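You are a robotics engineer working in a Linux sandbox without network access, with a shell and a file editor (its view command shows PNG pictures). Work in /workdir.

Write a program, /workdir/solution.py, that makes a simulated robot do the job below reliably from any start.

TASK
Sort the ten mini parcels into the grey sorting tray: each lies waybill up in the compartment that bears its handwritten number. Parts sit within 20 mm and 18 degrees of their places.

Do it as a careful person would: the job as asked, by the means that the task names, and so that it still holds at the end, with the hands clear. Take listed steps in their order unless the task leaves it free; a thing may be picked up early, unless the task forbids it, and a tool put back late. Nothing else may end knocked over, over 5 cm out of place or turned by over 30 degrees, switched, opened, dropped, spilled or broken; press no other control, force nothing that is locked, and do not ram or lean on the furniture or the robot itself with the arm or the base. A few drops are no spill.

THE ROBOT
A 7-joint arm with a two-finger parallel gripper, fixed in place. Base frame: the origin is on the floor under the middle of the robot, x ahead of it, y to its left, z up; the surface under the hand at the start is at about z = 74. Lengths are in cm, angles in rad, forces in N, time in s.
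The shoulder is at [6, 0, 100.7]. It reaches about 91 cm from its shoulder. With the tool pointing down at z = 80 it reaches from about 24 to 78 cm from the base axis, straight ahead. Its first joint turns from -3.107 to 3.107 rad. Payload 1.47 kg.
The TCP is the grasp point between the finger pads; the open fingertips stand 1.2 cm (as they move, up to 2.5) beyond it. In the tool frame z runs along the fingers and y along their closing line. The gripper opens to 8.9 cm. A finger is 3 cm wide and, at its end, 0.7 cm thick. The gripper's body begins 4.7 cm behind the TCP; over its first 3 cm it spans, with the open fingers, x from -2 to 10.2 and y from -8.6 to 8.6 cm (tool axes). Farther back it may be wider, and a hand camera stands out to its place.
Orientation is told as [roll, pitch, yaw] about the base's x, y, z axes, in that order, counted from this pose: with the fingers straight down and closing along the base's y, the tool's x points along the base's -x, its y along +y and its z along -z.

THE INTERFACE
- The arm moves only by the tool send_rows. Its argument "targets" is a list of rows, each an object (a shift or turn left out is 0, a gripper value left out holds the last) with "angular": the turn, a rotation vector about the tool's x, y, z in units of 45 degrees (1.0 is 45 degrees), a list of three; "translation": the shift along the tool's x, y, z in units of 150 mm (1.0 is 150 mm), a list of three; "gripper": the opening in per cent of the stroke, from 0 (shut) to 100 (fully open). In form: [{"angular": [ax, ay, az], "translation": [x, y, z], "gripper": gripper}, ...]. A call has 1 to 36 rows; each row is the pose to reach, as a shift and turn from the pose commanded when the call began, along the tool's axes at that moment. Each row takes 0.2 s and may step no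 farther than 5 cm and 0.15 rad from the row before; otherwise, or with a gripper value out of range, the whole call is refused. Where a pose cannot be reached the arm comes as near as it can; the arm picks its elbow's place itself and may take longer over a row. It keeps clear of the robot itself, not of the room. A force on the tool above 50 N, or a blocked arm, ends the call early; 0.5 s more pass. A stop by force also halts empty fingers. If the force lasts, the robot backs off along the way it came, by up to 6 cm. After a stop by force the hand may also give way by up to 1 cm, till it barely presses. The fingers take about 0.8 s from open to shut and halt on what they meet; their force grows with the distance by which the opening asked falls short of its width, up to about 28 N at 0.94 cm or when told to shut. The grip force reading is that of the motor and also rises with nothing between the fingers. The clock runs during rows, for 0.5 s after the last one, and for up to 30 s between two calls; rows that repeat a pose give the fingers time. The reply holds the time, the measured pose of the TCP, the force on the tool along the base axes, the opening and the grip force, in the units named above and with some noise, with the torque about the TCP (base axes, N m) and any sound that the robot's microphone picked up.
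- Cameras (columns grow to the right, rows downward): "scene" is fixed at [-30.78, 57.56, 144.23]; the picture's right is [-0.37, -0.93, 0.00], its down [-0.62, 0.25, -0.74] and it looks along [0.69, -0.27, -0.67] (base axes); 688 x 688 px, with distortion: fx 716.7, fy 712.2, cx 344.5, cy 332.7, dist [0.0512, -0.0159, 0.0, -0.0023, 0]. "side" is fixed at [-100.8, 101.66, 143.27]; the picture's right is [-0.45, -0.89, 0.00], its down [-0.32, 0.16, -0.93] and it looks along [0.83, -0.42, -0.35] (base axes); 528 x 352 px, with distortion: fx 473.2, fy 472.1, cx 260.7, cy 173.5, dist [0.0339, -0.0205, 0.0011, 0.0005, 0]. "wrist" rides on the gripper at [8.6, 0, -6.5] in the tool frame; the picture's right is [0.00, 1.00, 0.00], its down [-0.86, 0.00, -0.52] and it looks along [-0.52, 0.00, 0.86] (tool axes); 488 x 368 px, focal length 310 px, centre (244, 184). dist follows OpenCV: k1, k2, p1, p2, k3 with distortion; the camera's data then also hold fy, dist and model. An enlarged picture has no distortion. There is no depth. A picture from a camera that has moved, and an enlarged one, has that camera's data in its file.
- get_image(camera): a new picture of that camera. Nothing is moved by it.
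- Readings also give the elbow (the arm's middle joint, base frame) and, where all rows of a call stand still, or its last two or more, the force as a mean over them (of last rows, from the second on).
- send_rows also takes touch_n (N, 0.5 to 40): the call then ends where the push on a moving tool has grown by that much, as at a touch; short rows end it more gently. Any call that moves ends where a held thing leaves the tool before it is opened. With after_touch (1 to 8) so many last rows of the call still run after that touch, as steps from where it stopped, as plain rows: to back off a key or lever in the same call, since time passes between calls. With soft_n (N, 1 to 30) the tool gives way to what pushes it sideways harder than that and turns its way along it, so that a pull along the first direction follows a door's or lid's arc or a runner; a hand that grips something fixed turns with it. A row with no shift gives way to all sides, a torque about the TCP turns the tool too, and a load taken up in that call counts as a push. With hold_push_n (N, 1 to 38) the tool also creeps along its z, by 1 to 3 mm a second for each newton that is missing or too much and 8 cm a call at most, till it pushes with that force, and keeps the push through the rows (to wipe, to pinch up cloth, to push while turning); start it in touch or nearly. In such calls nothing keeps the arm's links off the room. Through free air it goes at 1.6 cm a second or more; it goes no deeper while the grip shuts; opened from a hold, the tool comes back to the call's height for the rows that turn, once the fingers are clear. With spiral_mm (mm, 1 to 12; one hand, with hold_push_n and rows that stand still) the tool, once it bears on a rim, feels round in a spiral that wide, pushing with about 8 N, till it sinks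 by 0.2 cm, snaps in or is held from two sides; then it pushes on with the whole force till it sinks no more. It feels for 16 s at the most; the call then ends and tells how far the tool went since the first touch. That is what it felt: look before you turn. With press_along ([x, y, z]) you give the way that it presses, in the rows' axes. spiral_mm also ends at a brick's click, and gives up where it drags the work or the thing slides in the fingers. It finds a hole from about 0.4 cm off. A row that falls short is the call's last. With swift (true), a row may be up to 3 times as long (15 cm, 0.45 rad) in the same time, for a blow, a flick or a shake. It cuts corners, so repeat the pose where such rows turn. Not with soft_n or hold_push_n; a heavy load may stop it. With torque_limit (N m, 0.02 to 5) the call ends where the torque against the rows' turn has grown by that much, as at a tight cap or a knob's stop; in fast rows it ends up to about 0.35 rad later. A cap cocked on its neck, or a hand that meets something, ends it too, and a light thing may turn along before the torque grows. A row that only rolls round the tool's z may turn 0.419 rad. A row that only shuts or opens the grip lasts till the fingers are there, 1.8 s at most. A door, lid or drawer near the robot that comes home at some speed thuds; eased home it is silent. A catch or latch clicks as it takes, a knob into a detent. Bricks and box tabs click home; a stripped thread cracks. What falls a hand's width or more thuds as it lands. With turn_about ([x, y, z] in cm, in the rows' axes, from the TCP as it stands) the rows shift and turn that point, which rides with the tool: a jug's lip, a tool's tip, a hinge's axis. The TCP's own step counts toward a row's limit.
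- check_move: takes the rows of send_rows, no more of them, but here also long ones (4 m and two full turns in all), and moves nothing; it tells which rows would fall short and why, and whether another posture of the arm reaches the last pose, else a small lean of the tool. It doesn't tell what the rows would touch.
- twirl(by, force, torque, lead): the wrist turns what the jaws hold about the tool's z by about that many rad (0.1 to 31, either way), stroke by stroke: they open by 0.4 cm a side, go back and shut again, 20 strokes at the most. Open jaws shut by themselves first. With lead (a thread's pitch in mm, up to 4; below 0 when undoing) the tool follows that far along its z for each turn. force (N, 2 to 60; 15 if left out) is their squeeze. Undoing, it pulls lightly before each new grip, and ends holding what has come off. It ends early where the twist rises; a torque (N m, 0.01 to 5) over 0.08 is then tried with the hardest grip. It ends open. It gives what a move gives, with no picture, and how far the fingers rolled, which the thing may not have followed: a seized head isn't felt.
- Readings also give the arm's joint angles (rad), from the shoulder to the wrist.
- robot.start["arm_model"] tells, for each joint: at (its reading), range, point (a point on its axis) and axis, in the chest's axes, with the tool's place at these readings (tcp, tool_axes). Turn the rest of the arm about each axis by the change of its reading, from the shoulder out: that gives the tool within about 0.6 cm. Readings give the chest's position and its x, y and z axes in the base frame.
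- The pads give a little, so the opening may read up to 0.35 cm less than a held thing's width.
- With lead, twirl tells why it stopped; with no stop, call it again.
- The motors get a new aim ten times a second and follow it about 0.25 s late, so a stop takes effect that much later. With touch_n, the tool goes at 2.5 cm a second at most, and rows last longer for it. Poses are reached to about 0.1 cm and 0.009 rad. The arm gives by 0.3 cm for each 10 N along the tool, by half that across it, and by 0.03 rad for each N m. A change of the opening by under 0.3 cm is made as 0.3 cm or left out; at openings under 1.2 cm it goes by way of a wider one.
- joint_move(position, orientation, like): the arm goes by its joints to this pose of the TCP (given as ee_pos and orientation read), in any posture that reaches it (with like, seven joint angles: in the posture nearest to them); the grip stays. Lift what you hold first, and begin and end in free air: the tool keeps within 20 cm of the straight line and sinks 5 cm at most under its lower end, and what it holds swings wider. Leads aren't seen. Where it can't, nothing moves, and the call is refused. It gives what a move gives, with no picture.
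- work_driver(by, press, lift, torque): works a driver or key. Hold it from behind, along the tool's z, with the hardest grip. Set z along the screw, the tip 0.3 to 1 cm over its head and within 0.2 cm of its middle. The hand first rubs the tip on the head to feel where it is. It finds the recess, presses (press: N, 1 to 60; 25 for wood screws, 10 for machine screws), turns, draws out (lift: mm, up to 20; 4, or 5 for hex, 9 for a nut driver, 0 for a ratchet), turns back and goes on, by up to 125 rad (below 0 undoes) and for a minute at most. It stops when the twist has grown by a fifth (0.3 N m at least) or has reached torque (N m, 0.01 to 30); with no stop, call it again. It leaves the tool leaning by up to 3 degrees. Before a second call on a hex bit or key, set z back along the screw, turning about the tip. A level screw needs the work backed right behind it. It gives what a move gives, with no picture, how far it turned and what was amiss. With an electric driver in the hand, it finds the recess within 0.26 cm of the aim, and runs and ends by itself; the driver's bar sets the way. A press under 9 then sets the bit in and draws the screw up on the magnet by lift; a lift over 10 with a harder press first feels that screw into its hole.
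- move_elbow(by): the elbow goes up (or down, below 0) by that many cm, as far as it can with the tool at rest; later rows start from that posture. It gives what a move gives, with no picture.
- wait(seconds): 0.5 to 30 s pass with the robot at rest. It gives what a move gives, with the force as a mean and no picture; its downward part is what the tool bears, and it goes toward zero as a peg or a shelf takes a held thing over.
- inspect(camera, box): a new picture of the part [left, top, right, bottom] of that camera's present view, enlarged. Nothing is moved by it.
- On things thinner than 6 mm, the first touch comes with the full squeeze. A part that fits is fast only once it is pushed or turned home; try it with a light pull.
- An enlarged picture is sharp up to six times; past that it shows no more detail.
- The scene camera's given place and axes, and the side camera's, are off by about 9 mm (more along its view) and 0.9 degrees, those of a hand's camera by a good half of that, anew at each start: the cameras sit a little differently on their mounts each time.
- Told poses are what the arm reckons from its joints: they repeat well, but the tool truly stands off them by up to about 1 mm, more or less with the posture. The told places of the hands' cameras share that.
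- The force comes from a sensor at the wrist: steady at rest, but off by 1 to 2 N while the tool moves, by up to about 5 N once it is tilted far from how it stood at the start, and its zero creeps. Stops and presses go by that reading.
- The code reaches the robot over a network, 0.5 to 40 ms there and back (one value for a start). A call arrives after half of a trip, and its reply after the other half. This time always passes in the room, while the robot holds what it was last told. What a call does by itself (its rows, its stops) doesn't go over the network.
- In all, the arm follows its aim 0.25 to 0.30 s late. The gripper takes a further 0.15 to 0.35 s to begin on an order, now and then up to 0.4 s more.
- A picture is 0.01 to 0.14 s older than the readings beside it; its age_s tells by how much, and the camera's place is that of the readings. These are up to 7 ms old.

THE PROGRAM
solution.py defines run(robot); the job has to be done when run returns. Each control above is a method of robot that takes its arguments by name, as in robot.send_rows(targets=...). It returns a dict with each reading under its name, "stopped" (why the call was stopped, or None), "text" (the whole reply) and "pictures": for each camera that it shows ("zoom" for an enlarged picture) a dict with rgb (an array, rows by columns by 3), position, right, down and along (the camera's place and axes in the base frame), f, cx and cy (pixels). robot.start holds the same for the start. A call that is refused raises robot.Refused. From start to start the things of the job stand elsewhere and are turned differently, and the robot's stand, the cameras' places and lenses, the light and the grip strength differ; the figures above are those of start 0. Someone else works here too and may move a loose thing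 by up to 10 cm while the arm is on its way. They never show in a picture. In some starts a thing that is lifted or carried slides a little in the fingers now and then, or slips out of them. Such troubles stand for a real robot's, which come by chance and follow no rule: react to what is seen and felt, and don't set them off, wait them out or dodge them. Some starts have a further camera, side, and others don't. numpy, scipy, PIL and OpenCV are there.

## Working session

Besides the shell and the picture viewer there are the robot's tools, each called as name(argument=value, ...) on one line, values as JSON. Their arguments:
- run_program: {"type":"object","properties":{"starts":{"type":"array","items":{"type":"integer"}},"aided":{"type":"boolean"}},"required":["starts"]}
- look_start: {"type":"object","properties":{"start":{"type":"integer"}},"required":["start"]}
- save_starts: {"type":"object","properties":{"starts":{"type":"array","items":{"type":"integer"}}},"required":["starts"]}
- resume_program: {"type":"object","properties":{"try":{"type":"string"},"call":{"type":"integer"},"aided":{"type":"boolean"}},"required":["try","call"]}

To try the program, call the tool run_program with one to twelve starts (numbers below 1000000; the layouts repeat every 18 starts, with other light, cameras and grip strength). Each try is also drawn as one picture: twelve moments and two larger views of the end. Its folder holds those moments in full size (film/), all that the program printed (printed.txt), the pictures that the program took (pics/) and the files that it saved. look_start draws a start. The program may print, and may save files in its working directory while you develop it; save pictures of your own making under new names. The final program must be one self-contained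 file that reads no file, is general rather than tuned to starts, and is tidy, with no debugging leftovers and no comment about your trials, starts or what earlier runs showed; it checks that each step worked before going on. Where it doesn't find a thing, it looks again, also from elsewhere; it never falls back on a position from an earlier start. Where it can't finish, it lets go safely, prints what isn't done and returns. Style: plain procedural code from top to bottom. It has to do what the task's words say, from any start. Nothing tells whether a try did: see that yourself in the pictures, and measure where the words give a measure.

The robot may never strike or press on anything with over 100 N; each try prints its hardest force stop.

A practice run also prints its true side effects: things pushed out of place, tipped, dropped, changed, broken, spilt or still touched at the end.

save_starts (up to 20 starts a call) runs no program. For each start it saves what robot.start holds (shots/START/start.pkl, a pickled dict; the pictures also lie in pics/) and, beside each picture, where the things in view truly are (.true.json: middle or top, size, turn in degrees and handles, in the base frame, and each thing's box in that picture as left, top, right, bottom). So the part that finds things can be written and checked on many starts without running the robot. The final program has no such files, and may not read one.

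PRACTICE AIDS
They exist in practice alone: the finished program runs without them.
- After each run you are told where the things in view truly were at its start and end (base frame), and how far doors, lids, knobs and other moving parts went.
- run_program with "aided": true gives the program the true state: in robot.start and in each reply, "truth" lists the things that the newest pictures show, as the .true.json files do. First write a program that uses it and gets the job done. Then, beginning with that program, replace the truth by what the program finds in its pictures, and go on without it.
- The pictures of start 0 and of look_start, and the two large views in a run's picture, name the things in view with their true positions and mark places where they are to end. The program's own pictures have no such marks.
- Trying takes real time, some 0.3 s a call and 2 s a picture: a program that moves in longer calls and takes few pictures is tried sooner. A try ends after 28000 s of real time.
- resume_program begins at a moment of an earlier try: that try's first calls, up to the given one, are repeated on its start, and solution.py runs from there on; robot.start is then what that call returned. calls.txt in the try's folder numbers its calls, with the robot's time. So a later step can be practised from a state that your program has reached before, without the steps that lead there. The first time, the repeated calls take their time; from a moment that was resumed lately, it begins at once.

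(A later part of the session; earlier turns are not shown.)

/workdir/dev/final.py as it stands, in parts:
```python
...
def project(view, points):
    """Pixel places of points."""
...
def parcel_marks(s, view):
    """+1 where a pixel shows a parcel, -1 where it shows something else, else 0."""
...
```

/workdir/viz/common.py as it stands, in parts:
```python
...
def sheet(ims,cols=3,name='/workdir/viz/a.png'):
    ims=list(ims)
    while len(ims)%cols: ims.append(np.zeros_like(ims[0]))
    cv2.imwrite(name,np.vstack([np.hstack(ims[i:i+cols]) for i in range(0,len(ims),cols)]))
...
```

```bash
cd /workdir; cat dev/p2_arm.py dev/p3_move.py; sed -n 95,171p dev/p5_read.py
```

```text
# ---------------------------------------------------------------- the arm's model

def read_arm(start):
    model = start["arm_model"]
    chest = frame(np.transpose(start["chest axes"]), start["chest position"])
    axes = unit(np.array(model["axis"]) @ chest[:3, :3].T)
    tool = frame(Rotation.from_matrix(np.transpose(model["tool_axes"])).as_matrix(), model["tcp"])
    low, high = np.transpose(model["range"])
    return Record(at=np.array(model["at"]), low=low, high=high, axes=axes, tool=chest @ tool,
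                  points=placed(chest, np.array(model["point"])),
                  cross=np.array([np.cross(np.eye(3), axis) for axis in axes]))


def forward(arm, joints):
    """Tool poses, joint places and joint axes for rows of joint angles."""
    rot, shift = np.tile(np.eye(3), (len(joints), 1, 1)), 0
    angles = (joints - arm.at).T[:, :, None, None]
    points, axes = [], []
    for point, axis, cross, angle in zip(arm.points, arm.axes, arm.cross, angles):
        points.append(rot @ point + shift)
        axes.append(rot @ axis)
        rot = rot @ (np.eye(3) + np.sin(angle) * cross + (1 - np.cos(angle)) * (cross @ cross))
        shift = points[-1] - rot @ point
    return frame(rot, shift) @ arm.tool, np.stack(points, 1), np.stack(axes, 1)


def solve(arm, joints, goals, steps):
    """Reach the goals with the least joint motion, as the arm does; also tells which got there."""
    for step in range(steps + 1):
        tool, points, axes = forward(arm, joints)
        twist = Rotation.from_matrix(goals[:, :3, :3] @ tool[:, :3, :3].transpose(0, 2, 1))
        error = np.hstack([(goals - tool)[:, :3, 3] / 30, twist.as_rotvec()])
        if step == steps:
            return joints, np.abs(error).max(1) < 0.004
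        lever = np.cross(axes, tool[:, None, :3, 3] - points) / 30
        columns = np.concatenate([lever, axes], 2)
        for _ in range(2):
            normal = columns.transpose(0, 2, 1) @ columns + 2e-4 * np.eye(6)
            change = (columns @ np.linalg.solve(normal, error[..., None]))[..., 0]
            change *= 0.5 / np.maximum(np.abs(change).max(1, keepdims=True), 0.5)
            stuck = ((joints >= arm.high) & (change > 0)) | ((joints <= arm.low) & (change < 0))
            if not stuck.any():
                break
            columns = columns * ~stuck[..., None]
        joints = np.clip(joints + change, arm.low, arm.high)


def postures(arm, goals):
    """Elbow-up postures for the goals: which goal each is for, and its joint angles."""
    if not len(goals):
        return np.zeros(0, int), np.zeros((0, 7))
    wrist = goals[:, :3, 3] - 24 * goals[:, :3, 2] - arm.points[0]
    bearing = np.arctan2(wrist[:, 1], wrist[:, 0])
    roll = wrapped(bearing - np.arctan2(goals[:, 0, 1], -goals[:, 1, 1]))
    seeds = np.tile([0, 0.2, 0, 1.8, 0, 1.1, 0], (len(goals), 1))
    seeds[:, 0], seeds[:, 6] = bearing, roll
    seam = np.flatnonzero(np.abs(roll) > 2.4)
    other = seeds[seam].copy()
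    other[:, 6] -= 2 * np.pi * np.sign(roll[seam])
    which = np.r_[np.arange(len(goals)), seam]
    seeds = np.clip(np.vstack([seeds, other]), arm.low, arm.high)
    for _ in range(4):
        seeds = solve(arm, seeds, goals[which], 3)[0]
        seeds[:, 0] += 0.6 * seeds[:, 2] * np.cos(seeds[:, 1])
        seeds[:, 2] *= 0.4
    joints, reached = solve(arm, seeds, goals[which], 12)
    reached &= strain(arm, joints) < 2.5
    return which[reached], joints[reached]


def strain(arm, joints):
    """How awkward a posture is: elbow out, arm stretched, wrist bent back or a joint near its end."""
    room = np.minimum(joints - arm.low, arm.high - joints)
    return (2 * np.abs(np.sin(joints[..., 1]) * np.sin(joints[..., 2]))
            + np.maximum(0.8 - joints[..., 3], 0) * 10 + np.maximum(0.2 - joints[..., 5], 0) * 3
            + np.maximum(0.25 - room, 0).sum(-1) * 3)


def fingertip(gap):
    """How far the fingertips stand beyond the TCP."""
    return np.interp(gap, [3.7, 5.3, 6.4, 7.7, STROKE], [2.5, 2.3, 2.1, 1.7, 1.2])


def hand_balls(gap):
    """The hand as balls (x, y, z, radius) in the tool frame, the fingers' ones first."""
    y, tip = gap / 2, fingertip(gap)
    half = [(x, y + 0.35, tip - z, 0.35) for x in (-1.25, 0, 1.25) for z in (0.35, 1.5, 2.6, 3.7)]
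    half += [(0, y + 0.7, tip - z, 0.6) for z in (1.4, 2.5, 3.6)]
    elbow = np.array([0, 4.9 + 0.33 * gap, tip - 6.2 - 0.2 * gap, 0.9])
    knuckle = np.array([0, y + 1.0, tip - 4.6, 0.9])
    half += [knuckle + (elbow - knuckle) * k for k in (0, 0.33, 0.67, 1)]
    half += [(0, 3.0, -7.0, 2.3), (0, 2.5, -10.5, 3.0), (0, 1.5, -14, 3.8)]
    middle = [(0, 0, -7.0, 2.4), (0, 0, -17, 5.0), (0, 0, -22, 4.5), (0, 0, -26, 4.5),
              (-3.9, 0, -9.2, 2.2), (-3.9, 0, -11, 2.2), (8.8, 0, -7.4, 2.5), (6.0, 0, -11, 1.5)]
    return np.vstack([half, np.array(half) * [1, -1, 1, 1], middle])


def arm_balls(arm, joints):
    """Tool poses, and the arm's links as ball middles and radii."""
    tool, points, axes = forward(arm, joints)
    elbow, wrist = points[:, 3], points[:, 4]
    middles = [(points[:, 1] + points[:, 2]) / 2, points[:, 2], elbow, wrist - 26 * axes[:, 4],
               wrist - 17 * axes[:, 4], wrist - 9 * axes[:, 4], wrist + 2.5 * axes[:, 5],
               wrist - 2.5 * axes[:, 5], (wrist + points[:, 6]) / 2 - 4 * axes[:, 6]]
    return tool, np.stack(middles, 1), np.array([6.5, 7, 7, 6, 6, 6, 5.5, 5.5, 5])


def room_clearance(s, middles, radii, boxes):
    """Least distance, up to 3, of each set of balls from the table, the walls and the boxes.

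    All sides of the table but the robot's count as walls."""
    x, y, z = np.moveaxis(local(s.table.pose, middles), -1, 0)
    length, depth, thickness = s.table.size
    free = np.minimum(length / 2 - np.abs(x), depth / 2 - y) - s.doubt
    free = np.minimum(free, z - thickness / 2)
    for box in boxes:
        low, high = corners(box).min(0) - 3, corners(box).max(0) + 3
        near = middles[..., 2] - radii < high[2]
        for k in range(2):
            near &= (middles[..., k] + radii > low[k]) & (middles[..., k] - radii < high[k])
        free[near] = np.minimum(free[near], box_distance(box, middles[near]))
    return np.minimum((free - radii).min(-1), 3.0)


def hand_clearance(s, tools, gap, boxes):
    balls = hand_balls(gap)
    return room_clearance(s, placed(tools, balls[:, :3]), balls[:, 3], boxes)


def arm_clearance(s, joints, boxes):
    """Least distance of the links from the room, and of links and hand from the robot's stand."""
    tool, middles, radii = arm_balls(s.arm, joints)
    mast = np.linalg.norm(middles[..., :2] - CAMERA_MAST, axis=-1) - radii - 3.5
    balls = hand_balls(STROKE)
    ends = np.concatenate([placed(tool, balls[:, :3]), middles[:, 5:]], 1)
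    reach = np.linalg.norm(ends[..., :2] - s.arm.points[0, :2], axis=-1)
    column = reach - np.r_[balls[:, 3], radii[5:]] - 9
    return np.minimum.reduce([room_clearance(s, middles, radii, boxes), mast.min(1), column.min(1)])


def obstacles(s, but=None):
    return [box for box in [s.tray] + s.parcels if box is not None and box is not but]


# ---------------------------------------------------------------- moving

def note(s, reply):
    """Keep the readings of a reply."""
    axes = Rotation.from_euler("xyz", reply["orientation"]).as_matrix() @ TOOL_DOWN
    s.tool, s.joints = frame(axes, reply["ee_pos"]), np.array(reply["joint angles"])
    s.gap, s.grip, s.stopped = reply["finger_gap"], reply["grasp_force"], reply["stopped"]
    return reply


def follow(s, poses, step=3.0, angle=0.12, **options):
    """Take the tool along straight lines through the poses; False if the arm was stopped."""
    knots = np.array([s.tool, *poses])
    shifts = np.diff(knots[:, :3, 3], axis=0)
    twists = Rotation.from_matrix(knots[1:, :3, :3] @ knots[:-1, :3, :3].transpose(0, 2, 1)).as_rotvec()
    spans = np.maximum(np.linalg.norm(shifts, axis=1) / step, np.linalg.norm(twists, axis=1) / angle)
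    clock = np.r_[0, np.cumsum(spans + 1e-6)]
    places = np.interp(np.linspace(0, clock[-1], int(clock[-1]) + 2)[1:], clock, np.arange(len(knots)))
    leg = np.minimum(places.astype(int), len(spans) - 1)
    share = (places - leg)[:, None]
    path = frame(turn(share * twists[leg]) @ knots[leg, :3, :3], knots[leg, :3, 3] + share * shifts[leg])
    for part in np.array_split(path, int(np.ceil(len(path) / 36))):
        rows = [{"translation": (move[:3, 3] / 15).tolist(),
                 "angular": (Rotation.from_matrix(move[:3, :3]).as_rotvec() * 4 / np.pi).tolist()}
                for move in np.linalg.inv(s.tool) @ part]
        note(s, s.robot.send_rows(targets=rows, **options))
        distance, twist = apart(s.tool, part[-1])
        if s.stopped or distance > 0.8 or twist > 0.06:
            return False
    return True


def set_grip(s, gap):
    s.asked = float(np.clip(gap, 0, STROKE))
    note(s, s.robot.send_rows(targets=[{"gripper": 100 * s.asked / STROKE}]))


def squeeze(s, width):
    """Close in small steps to a grip that spares a carton; False if nothing that wide is met."""
    while s.grip < 7 and s.gap - s.asked < 0.4:
        if s.gap < width - 0.7:
            return False
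        set_grip(s, min(s.asked - 0.31, s.gap - 0.42))
    return True


def joint_way(s, goal):
    """Postures that lead the empty hand to a goal posture clear of everything, or None."""
    boxes, shares = obstacles(s), np.linspace(0, 1, 21)[:, None]

    def clearance(joints):
        tools = forward(s.arm, joints)[0]
        return np.minimum(hand_clearance(s, tools, s.gap, boxes), arm_clearance(s, joints, boxes))

    ends = clearance(np.array([s.joints, goal])) - 0.2
    needed = np.minimum(np.minimum(ends[0] + 8 * shares, ends[1] + 8 * (1 - shares)), 2.5)[:, 0]
    if (clearance(s.joints + shares * (goal - s.joints)) >= needed).all():
        return [goal]
    rng = np.random.default_rng(0)
    for spread in (0.15, 0.3, 0.5):
        detours = rng.normal(0, spread, (60, 7)) * [1, 1, 0.3, 1, 0.6, 1, 1]
        for detour in sorted(detours, key=np.linalg.norm):
            vias = [np.clip(s.joints + k * (goal - s.joints) + detour, s.arm.low, s.arm.high)
                    for k in (0.15, 0.85)]
            knots = np.array([s.joints, *vias, goal])
            line = [np.interp(shares[:, 0], [0, 0.2, 0.8, 1], column) for column in knots.T]
            if (clearance(np.transpose(line)) >= needed).all():
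                return vias + [goal]
    return None


def travel(s, goal):
    """Go to a posture by the joints; False if there is no way."""
    way = joint_way(s, goal)
    for joints in way or []:
        tool = forward(s.arm, joints[None])[0][0]
        angles = Rotation.from_matrix(tool[:3, :3] @ TOOL_DOWN).as_euler("xyz")
        try:
            note(s, s.robot.joint_move(position=tool[:3, 3].tolist(), orientation=angles.tolist(),
                                       like=joints.tolist()))
        except s.robot.Refused:
            return False
        if s.stopped:
            raise Trouble(f"the arm was stopped on its way: {s.stopped}")
    return way is not None


def aim_camera(s, target, eyes):
    """Look at the target from about the first of the eye places that the arm can take."""
    eyes = np.array(eyes)
    spins = np.arange(12) * np.pi / 6
    along = np.repeat(unit(target - eyes), len(spins), 0)
    level = np.tile(np.c_[np.cos(spins), np.sin(spins), 0 * spins], (len(eyes), 1))
    right = unit(np.cross(level, along))
    cameras = frame(np.stack([right, np.cross(along, right), along], 2),
                    np.repeat(eyes, len(spins), 0))
    tools = cameras @ np.linalg.inv(s.mount)
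    boxes = obstacles(s)
    usable = np.flatnonzero((hand_clearance(s, tools, s.gap, boxes) > 2.5)
                            & (tools[:, 2, 2] < -0.6))
    if not len(usable):
        return False
    which, joints = postures(s.arm, tools[usable])
    which = usable[which]
    cost = (np.abs(joints - s.joints).max(1) + strain(s.arm, joints) + 4 * tools[which, 2, 2]
            + 3 * (which // len(spins)))
    clear = arm_clearance(s, joints, boxes) > 2.5
    return any(travel(s, joints[k]) for k in [k for k in np.argsort(cost) if clear[k]][:4])


    return paper > 0, grown(paper, -2) & (grey < 0.58 * bright)


def tall_writing(ink, least):
    """The ink in the band of rows that its blots taller than least take up, or None."""
    blots, _ = ndimage.label(ink)
    spans = [rows for rows, _ in ndimage.find_objects(blots)]
    tall = [rows for rows in spans if rows.stop - rows.start > least]
    if not tall:
        return None
    top, bottom = min(rows.start for rows in tall), max(rows.stop for rows in tall)
    areas = np.bincount(blots.ravel())[1:]
    within = [top - 3 < (rows.start + rows.stop) / 2 < bottom + 3 and area > least ** 2 / 25
              for rows, area in zip(spans, areas)]
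    return np.r_[False, within][blots]


def compartments(s):
    """The poses of the middles of the compartments' floors, with x along their length."""
    pitch = (TRAY_SIZE[:2] - TRAY_SHEET) / [COLUMNS, ROWS]
    places = [[(column - (COLUMNS - 1) / 2) * pitch[0], ((ROWS - 1) / 2 - row) * pitch[1],
               TRAY_SHEET - TRAY_SIZE[2] / 2] for row in range(ROWS) for column in range(COLUMNS)]
    return s.tray.pose @ frame(turn(np.pi / 2 * UP), places)


def read_labels(s, views):
    """The number in each compartment, or None if one can't be read."""
    misfits = []
    for floor in compartments(s):
        readings = []
        for view in sorted(views, key=lambda view: abs(unit(local(floor, view.pose[:3, 3]))[1])):
            pixels = project(view, face_sheet(floor, 8, 6.6, 0.05))
            if len(readings) < 3 and sample(view.hidden, pixels, 1).max() == 0:
                yellow = grown(grown(sample(view.yellow, pixels) > 0.5, 6), -6)
                paper, ink = paper_and_ink(yellow, sample(view.rgb[..., 1], pixels))
                ink = None if paper is None else tall_writing(ink, 35)
                if ink is not None:
                    readings.append([read_digits(s, ink), read_digits(s, ink[::-1, ::-1])])
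        if not readings:
            return None
        misfits.append(np.median(readings, 0))
    misfits = np.array(misfits)
    upright = misfits[:, np.argmin(misfits.min(2).sum(0))]
    numbers = optimize.linear_sum_assignment(upright)[1]
    return numbers.tolist() if upright[np.arange(len(numbers)), numbers].max() < 0.3 else None


def read_waybill(s, parcel, view):
    """Note where the waybill sits on the parcel's top and how well it fits each compartment."""
    pitch, top = 0.025, parcel.pose @ frame(origin=parcel.size[2] / 2 * UP)
    sheet = face_sheet(top, parcel.size[0], parcel.size[1] + 0.2, pitch)
    pixels = project(view, sheet)
    grey = sample(view.rgb[..., 1], pixels)
    colour = (sample(paper_marks(view), pixels) > 0) & (grey > 0.6 * np.percentile(grey, 85))
    paper, ink = paper_and_ink(grown(grown(colour, 2), -2), grey)
    if paper is None or paper.mean() < 0.45:
        return False
    ink, half = grown(grown(ink, -2), 2), len(ink) // 2
    halves = [tall_writing(way[half:], 1.35 / pitch) for way in (ink, ink[::-1, ::-1])]
    misfits = [read_digits(s, way)[s.numbers] for way in halves if way is not None]
    if not misfits or np.min(misfits) > 0.35:
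        return False
    parcel.misfit = min(misfits, key=np.min)
    middle, sides, angle = cv2.minAreaRect(local(top, sheet[paper])[:, :2].astype(np.float32))
    parcel.paper = make_box(frame(turn(np.radians(angle) * UP), [*middle, parcel.size[2] / 2]),
                            [*sides, 0.01])
    return True


def assign_numbers(s):
    """Give each parcel that has been read its compartment, no two the same."""
    read = [parcel for parcel in s.parcels if parcel.misfit is not None]
    if read:
        for k, place in zip(*optimize.linear_sum_assignment([parcel.misfit for parcel in read])):
            read[k].place = place
```

```bash
cd /workdir; cat dev/t_drop.py; cat dev/debug.py; cat viz/common.py; cat viz/drops.py; cat dev/sub.py; cat dev/build.sh
```

```text
_carry=carry; _rng=[None]; _n=[0]
def carry(s,route):
    if _rng[0] is None: _rng[0]=np.random.default_rng(int(abs(s.table.pose[0,3])*1e4))
    rng=_rng[0]; parcel,grasp=s.held
    end=(route[-1]@grasp.hold)[:3,3]
    near=[k for k,t in enumerate(route) if box_distance(s.tray,np.r_[(t@grasp.hold)[:2,3],s.floor+1])<2]
    filled=sum(is_sorted(s,p) for p in s.parcels)
    if _n[0]<6 and len(near)>3 and rng.random()<0.15+0.06*filled:
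        k=int(rng.choice(near)); _n[0]+=1
        follow(s,route[:k+1],step=2.0)
        L('DROP at',local(s.tray.pose,(s.tool@grasp.hold)[:3,3]))
        a=s.asked; set_grip(s,s.gap+0.6); set_grip(s,a)
        check_hold(s)
        route=route[k:]
    _carry(s,route)


# ======== development logging (not part of the final program)
import pickle, time, traceback, os
_log=open('log.txt','w'); _t0=time.time(); _S=[None]; _pics=[]; _events=[]
np.set_printoptions(precision=2,suppress=True,linewidth=200)
def L(*a):
    print(f'[{time.time()-_t0:5.0f} c{_calls[0]}]',*a,file=_log,flush=True)
_calls=[0]
def desc(s,p):
    if p is None: return 'None'
    x=local(s.table.pose,p.pose[:3,3]); n=getattr(p,'place',None)
    return f"#{s.numbers[n] if n is not None else '?'} tb({x[0]:.1f},{x[1]:.1f}) z{p.pose[2,3]-s.floor:.2f} up{p.pose[2,:3]} size{p.size}"
def eul(T): return np.degrees(Rotation.from_matrix(T[:3,:3]@TOOL_DOWN).as_euler('ZXY')).round(0)
def _wrap(name,after=None,before=None):
    f=globals()[name]
    def g(*a,**k):
        if before: before(*a,**k)
        t=time.time(); r=f(*a,**k)
        if after: after(r,time.time()-t,*a,**k)
        return r
    globals()[name]=g
def _state(s):
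    import copy
    return copy.deepcopy({k:v for k,v in vars(s).items() if k not in('robot','digits','chance')})
def _wv(r,t,s,picture):
    if not any(p is picture for p,_ in _pics): _pics.append((picture,dict(call=_calls[0],state=_state(s))))
_wrap('wrist_view',_wv)
_wrap('get_bearings',lambda r,t,s:(L('bearings corr',s.correction[:3,3],np.degrees(Rotation.from_matrix(s.correction[:3,:3]).as_rotvec()),'floor',round(s.floor,2),'table',s.table.pose[:2,3],s.table.size,'tray',s.tray.pose[:3,3],local(s.table.pose,s.tray.pose[:3,3]),s.numbers),[L('   ',desc(s,p)) for p in s.parcels]))
_wrap('refit_parcel',lambda r,t,s,p,v,*a,**k:L('  refit',len(v),'views good',r.good,'share %.2f'%r.share,'moved %.2f %.2f'%apart(r.box.pose,p.pose),r.box.size))
_wrap('study',lambda r,t,s,p:L('study ->',desc(s,r),'misfit',None if r.misfit is None else np.sort(r.misfit)[:2]),lambda s,p:L('STUDY',desc(s,p),'n',len(s.parcels)))
_wrap('plan_carry',lambda r,t,s,p,g,goals:L(f'  plan {t:.1f}s grasps {len(g)} goals {len(goals.poses)} tray {goals.in_tray} ->',None if r is None else f"grasp {eul(r.grasp.tool)} {getattr(r.grasp,'kind',[0]*4)[3]} open {r.grasp.opening:.1f} cost {r.grasp.cost:.1f} goal {local(s.table.pose,r.goal[:3,3])} up {r.goal[2,:3].round(1)} hand {eul(r.route[-1])} level {(r.route[-1]@r.grasp.hold)[2,3]-r.goal[2,3]:.1f}"))
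_h=[None]; _fit=[None]
def _mh(r,t,s):
    g=s.held[1]; d=np.linalg.inv(frame(origin=_h[0][:3,3]))@g.hold; L('  hold shift',d[:3,3],'turn',np.degrees(Rotation.from_matrix(g.hold[:3,:3]@_h[0][:3,:3].T).as_rotvec()).round(1),'gap',s.gap,'fit',_fit[0].good,'%.2f'%_fit[0].share)
_wrap('fit_box',lambda r,*a,**k:_fit.__setitem__(0,r))
_wrap('measure_hold',_mh,lambda s:_h.__setitem__(0,s.held[1].hold))
_c=[0]
_wrap('squeeze',lambda r,t,s,w:L('  squeeze',r,'steps',_calls[0]-_c[0],'gap',s.gap,'of %.2f asked %.2f'%(w,s.asked),'F',s.grip) if _calls[0]>_c[0] or s.held is None else None,lambda s,w:_c.__setitem__(0,_calls[0]))
_wrap('lower',lambda r,t,s,tool,*a:L('  lowered',r,'dz %.2f'%(s.tool[2,3]-tool[2,3]),'touch' if s.stopped else 'no touch','F',s.grip,s.joints))
_wrap('follow',lambda r,t,s,poses,**k:None if r or k.get('step')==0.12 else L('  follow stopped',s.stopped,k,'off %.2f %.2f'%apart(s.tool,poses[-1]),s.joints))
_wrap('travel',lambda r,t,s,g:None if r else L('  travel failed',g))
_p=[None]
def _pl(r,t,s,plan):
    p=_p[0]; L('placed',desc(s,p),'sorted',is_sorted(s,p),(np.linalg.inv(compartments(s)[p.place])@p.pose)[:3,3] if p.place is not None else '')
_wrap('place',_pl,lambda s,plan:_p.__setitem__(0,s.held[0]))
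_wrap('take_stock',lambda r,t,s:L('STOCK',len(s.parcels)))
_wrap('inspect_tray',lambda r,t,s:(L('INSPECT',r),[L('   ',desc(s,p),(np.linalg.inv(compartments(s)[p.place])@p.pose)[:3,3] if p.place is not None else '') for p in s.parcels]))
_ti=Trouble.__init__
def _tinit(self,m): _ti(self,m); L('TROUBLE',m); _events.append(m)
Trouble.__init__=_tinit
class _Robot:
    def __init__(s,r): s._r=r; s.start=r.start; s.Refused=r.Refused
    def __getattr__(s,n):
        def f(**k):
            _calls[0]+=1
            try: r=getattr(s._r,n)(**k)
            except s._r.Refused as e: L('  REFUSED',n,e); raise
            extra=[x for x in r if x not in ('stopped','text','t','ee_pos','orientation','force','mean force','wrist_torque','finger_gap','grasp_force','joint angles','elbow','chest position','chest axes','pictures','truth','taken',"joints allow a turn about the tool's z of") and 'times' not in x and x!='stops so far' and not x.startswith('stopped in row')]
            if extra: L('  extra',n,{x:r[x] for x in extra})
            return r
        return f
_run=run
def run(robot):
    try: _run(_Robot(robot))
    finally:
        L('END'); pickle.dump([({k:v for k,v in p.items() if k!='rgb'},m) for p,m in _pics],open('pics.pkl','wb'))
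import pickle, sys, time, json, os
exec(open('/workdir/dev/final.py').read())
np.set_printoptions(precision=2,suppress=True,linewidth=170)
def draw(view,boxes,marks=None):
    im=view.rgb[...,::-1].copy()
    if marks is not None:
        im[marks==0]=im[marks==0]//2+np.array([90,0,0],'u1'); e=(marks>0)&~grown(marks>0,-1); im[e]=(0,255,255)
    for b in boxes:
        if local(view.pose,corners(b))[:,2].min()<1: continue
        p=project(view,corners(b))
        for i in range(8):
            for k in (1,2,4):
                if not i&k: cv2.line(im,tuple((p[i]*8).astype(int)),tuple((p[i|k]*8).astype(int)),(0,0,255),1,cv2.LINE_AA,3)
    return im
def sheet(ims,cols=3,name='/workdir/viz/a.png'):
    ims=list(ims)
    while len(ims)%cols: ims.append(np.zeros_like(ims[0]))
    cv2.imwrite(name,np.vstack([np.hstack(ims[i:i+cols]) for i in range(0,len(ims),cols)]))
def load6(n):
    tp,ts,st,out=pickle.load(open(f'/workdir/runs/006_start{n}/data.pkl','rb'))
    s=Record(arm=read_arm(st),tray=None,parcels=[],correction=np.eye(4),floor=74.,gap=8.9,doubt=0,setbacks=[],chance=np.random.default_rng(0),impatient=False)
    note(s,st); s.mount=np.linalg.inv(s.tool)@camera_pose(st['pictures']['wrist'])
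    p=st['pictures']['scene']; s.table=find_table(s,[make_view(p,colour_cast(p))]); s.cast=np.median([colour_cast(o[3]) for o in out],0)
    return s,[wrist_view(s,o[3]) for o in out]

import glob
class Run:
    def __init__(r,d):
        r.d=glob.glob(f'/workdir/runs/{d}*')[0]; r.P=pickle.load(open(r.d+'/pics.pkl','rb'))
        fs=[f for f in glob.glob(r.d+'/pics/*.png') if ('wrist' in f or 'zoom' in f) and not os.path.basename(f).startswith('000')]
        r.files=sorted(fs,key=lambda f:int(os.path.basename(f).split('_')[0]))
        if len(r.files)!=len(r.P): print('count mismatch',len(r.files),len(r.P))
    def idx(r,lo,hi=None): return [i for i,(p,m) in enumerate(r.P) if lo<=m['call']<=(hi or lo)]
    def state(r,i):
        import copy
        s=Record(**copy.deepcopy(r.P[i][1]['state'])); s.chance=np.random.default_rng(0); s.doubt=getattr(s,"doubt",0); s.setbacks=getattr(s,"setbacks",[]); return s
    def pic(r,i): return dict(r.P[i][0],rgb=cv2.imread(r.files[i])[...,::-1].copy())
    def view(r,i,s=None):
        s0=r.state(i)
        if s is not None: s0.correction,s0.mount,s0.cast=s.correction,s.mount,s.cast
        return wrist_view(s0,r.pic(i))
exec(open('/workdir/viz/common.py').read())
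import re
cases=[]
for name in sys.argv[1:]:
    r=Run(name); lines=open(r.d+'/log.txt').read().split('\n')
    for n,l in enumerate(lines):
        if 'slipped out' in l:
            c=int(re.search(r'c(\d+)\]',l).group(1))
            before=[i for i,(p,m) in enumerate(r.P) if m['call']<c][-1]; after=r.idx(c,c+11)[:3]
            if len(after)<3: continue
            s0,s1=r.state(before),r.state(after[0])
            gone=[p for p in s0.parcels if not any(np.allclose(p.pose,q.pose) for q in s1.parcels)]
            if len(gone)!=1: print(name,c,'gone',len(gone)); continue
            v=[r.view(i) for i in after]
            A=sum(np.eye(3)-np.outer(x.pose[:3,2],x.pose[:3,2]) for x in v); b=sum((np.eye(3)-np.outer(x.pose[:3,2],x.pose[:3,2]))@x.pose[:3,3] for x in v)
            spot=np.linalg.solve(A,b)
            nxt=[i for i in r.idx(c+9,c+26) if i>after[-1] and r.P[i][0]['f']<400][:4]
            cases.append((name,c,vars(s1),vars(gone[0]),spot,[vars(x) for x in v],[vars(r.view(i)) for i in nxt]))
            p=gone[0]; print(name,c,round(float(box_distance(s1.tray,spot)),1),p.size,None if p.paper is None else (p.paper.size,p.paper.pose[:3,3]))
pickle.dump(cases,open('/workdir/viz/drops.pkl','wb'))
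def sub(f,a,b):
    f='/workdir/dev/'+f
    t=open(f).read(); assert t.count(a)==1,(f,a,t.count(a)); open(f,'w').write(t.replace(a,b))
def between(f,a,b,new):
    f='/workdir/dev/'+f
    t=open(f).read(); assert t.count(a)==1,(f,a); i=t.index(a); j=t.index(b,i) if b else len(t); open(f,'w').write(t[:i]+new+t[j:])
#!/bin/bash
cd /workdir; cat dev/p[1-8]_*.py > dev/final.py
if [ "$1" = final ]; then cp dev/final.py solution.py; else cat dev/final.py dev/debug.py > solution.py; fi
python3 -c "import ast;ast.parse(open('/workdir/solution.py').read())"; wc -l dev/final.py
```

```bash
cd /workdir; dev/build.sh final; ls runs/015_start13* | head -20; cat > viz/d0.py <<'EOF'
exec(open('/workdir/viz/common.py').read())
cases=pickle.load(open('/workdir/viz/drops.pkl','rb'))
os.makedirs('/workdir/viz/drops',exist_ok=True)
for k,c in enumerate(cases):
    pickle.dump(c,open(f'/workdir/viz/drops/{k}.pkl','wb')); print(k,c[0],c[1],c[3]['size'],c[3]['paper'] is not None, len(c[6]))
EOF
python3 viz/d0.py; rm viz/drops.pkl
```

```text
1768 dev/final.py
calls.txt
film
film.png
log.txt
pics
pics.pkl
printed.txt
solution.py
0 015_start7 142 [9.49 5.25 4.51] False 4
1 015_start7 223 [9.56 5.17 4.84] True 4
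2 015_start7 268 [8.95 5.52 4.73] True 0
3 015_start7 504 [9.4  5.49 3.35] True 4
4 015_start13 170 [10.24  5.62  3.63] True 4
5 015_start13 301 [9.45 5.54 3.25] True 4
6 015_start13 338 [9.42 5.17 3.38] True 4
7 015_start13 449 [10.03  5.08  3.81] True 4
8 015_start2 377 [10.81  5.79  3.03] True 4
9 015_start2 535 [9.39 5.5  3.19] True 4
10 015_start4 101 [10.18  5.45  3.96] True 4
11 015_start4 248 [8.89 5.51 4.8 ] True 4
12 015_start4 506 [10.34  5.11  4.43] True 4
13 015_start4 534 [10.54  5.26  2.83] False 0
14 015_start4 680 [8.99 4.96 3.58] True 4
15 015_start10 140 [10.17  5.45  3.78] True 4
16 015_start10 179 [10.18  5.12  3.81] False 0
17 015_start10 576 [10.7   5.67  3.2 ] True 4
18 015_start10 690 [10.18  5.46  3.9 ] True 4
19 015_start10 780 [9.97 4.93 3.93] True 4
20 015_start10 812 [9.03 4.41 2.9 ] False 4
21 015_start10 842 [10.1   5.51  3.77] False 4
22 015_start15 313 [9.37 5.48 3.39] True 4
23 015_start15 403 [9.68 5.3  4.5 ] True 4
24 015_start15 644 [9.71 5.28 4.52] True 4
25 012_start7 142 [9.63 5.23 4.62] True 4
26 012_start7 180 [10.23  5.56  3.75] True 4
27 012_start7 343 [10.49  5.13  4.29] False 4
28 012_start7 406 [9.97 4.97 3.9 ] False 4
29 012_start8 62 [9.9  5.37 3.83] True 4
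30 012_start8 266 [10.74  5.58  3.35] True 3
31 012_start12 165 [9.71 5.28 4.51] True 4
32 012_start12 195 [10.72  5.78  3.18] True 4
33 012_start9 349 [10.06  4.91  3.69] False 4
```

```bash
cd /workdir; cat > viz/d1.py <<'EOF'
exec(open('/workdir/viz/common.py').read())
def case(k):
    name,c,s,p,spot,v,w=pickle.load(open(f'/workdir/viz/drops/{k}.pkl','rb'))
    s=Record(**s); s.chance=np.random.default_rng(0)
    return s,Record(**p),spot,[Record(**x) for x in v],[Record(**x) for x in w]
def crop(im,view,spot,r=110,k=2):
    u,v=project(view,spot[None])[0].astype(int); im=cv2.copyMakeBorder(im,400,400,400,400,0)
    return cv2.resize(im[v+400-r:v+400+r,u+400-r:u+400+r],None,fx=k,fy=k)
if __name__=='__main__':
    ims=[]
    for k in map(int,sys.argv[1:]):
        s,p,spot,v,w=case(k)
        for x in v[:2]:
            m=parcel_marks(s,x); c=np.zeros(x.rgb.shape,'u1'); c[m<0]=(90,90,90); c[(m>0)&x.warm]=(0,120,220); c[(m>0)&~x.warm]=(255,255,255)
            ims+= [crop(x.rgb[...,::-1].copy(),x,spot,k=1.6),crop(c,x,spot,k=1.6)]
    sheet(ims,4)
EOF
python3 viz/d1.py 7 8 14 17
```

```text
(no output)
```

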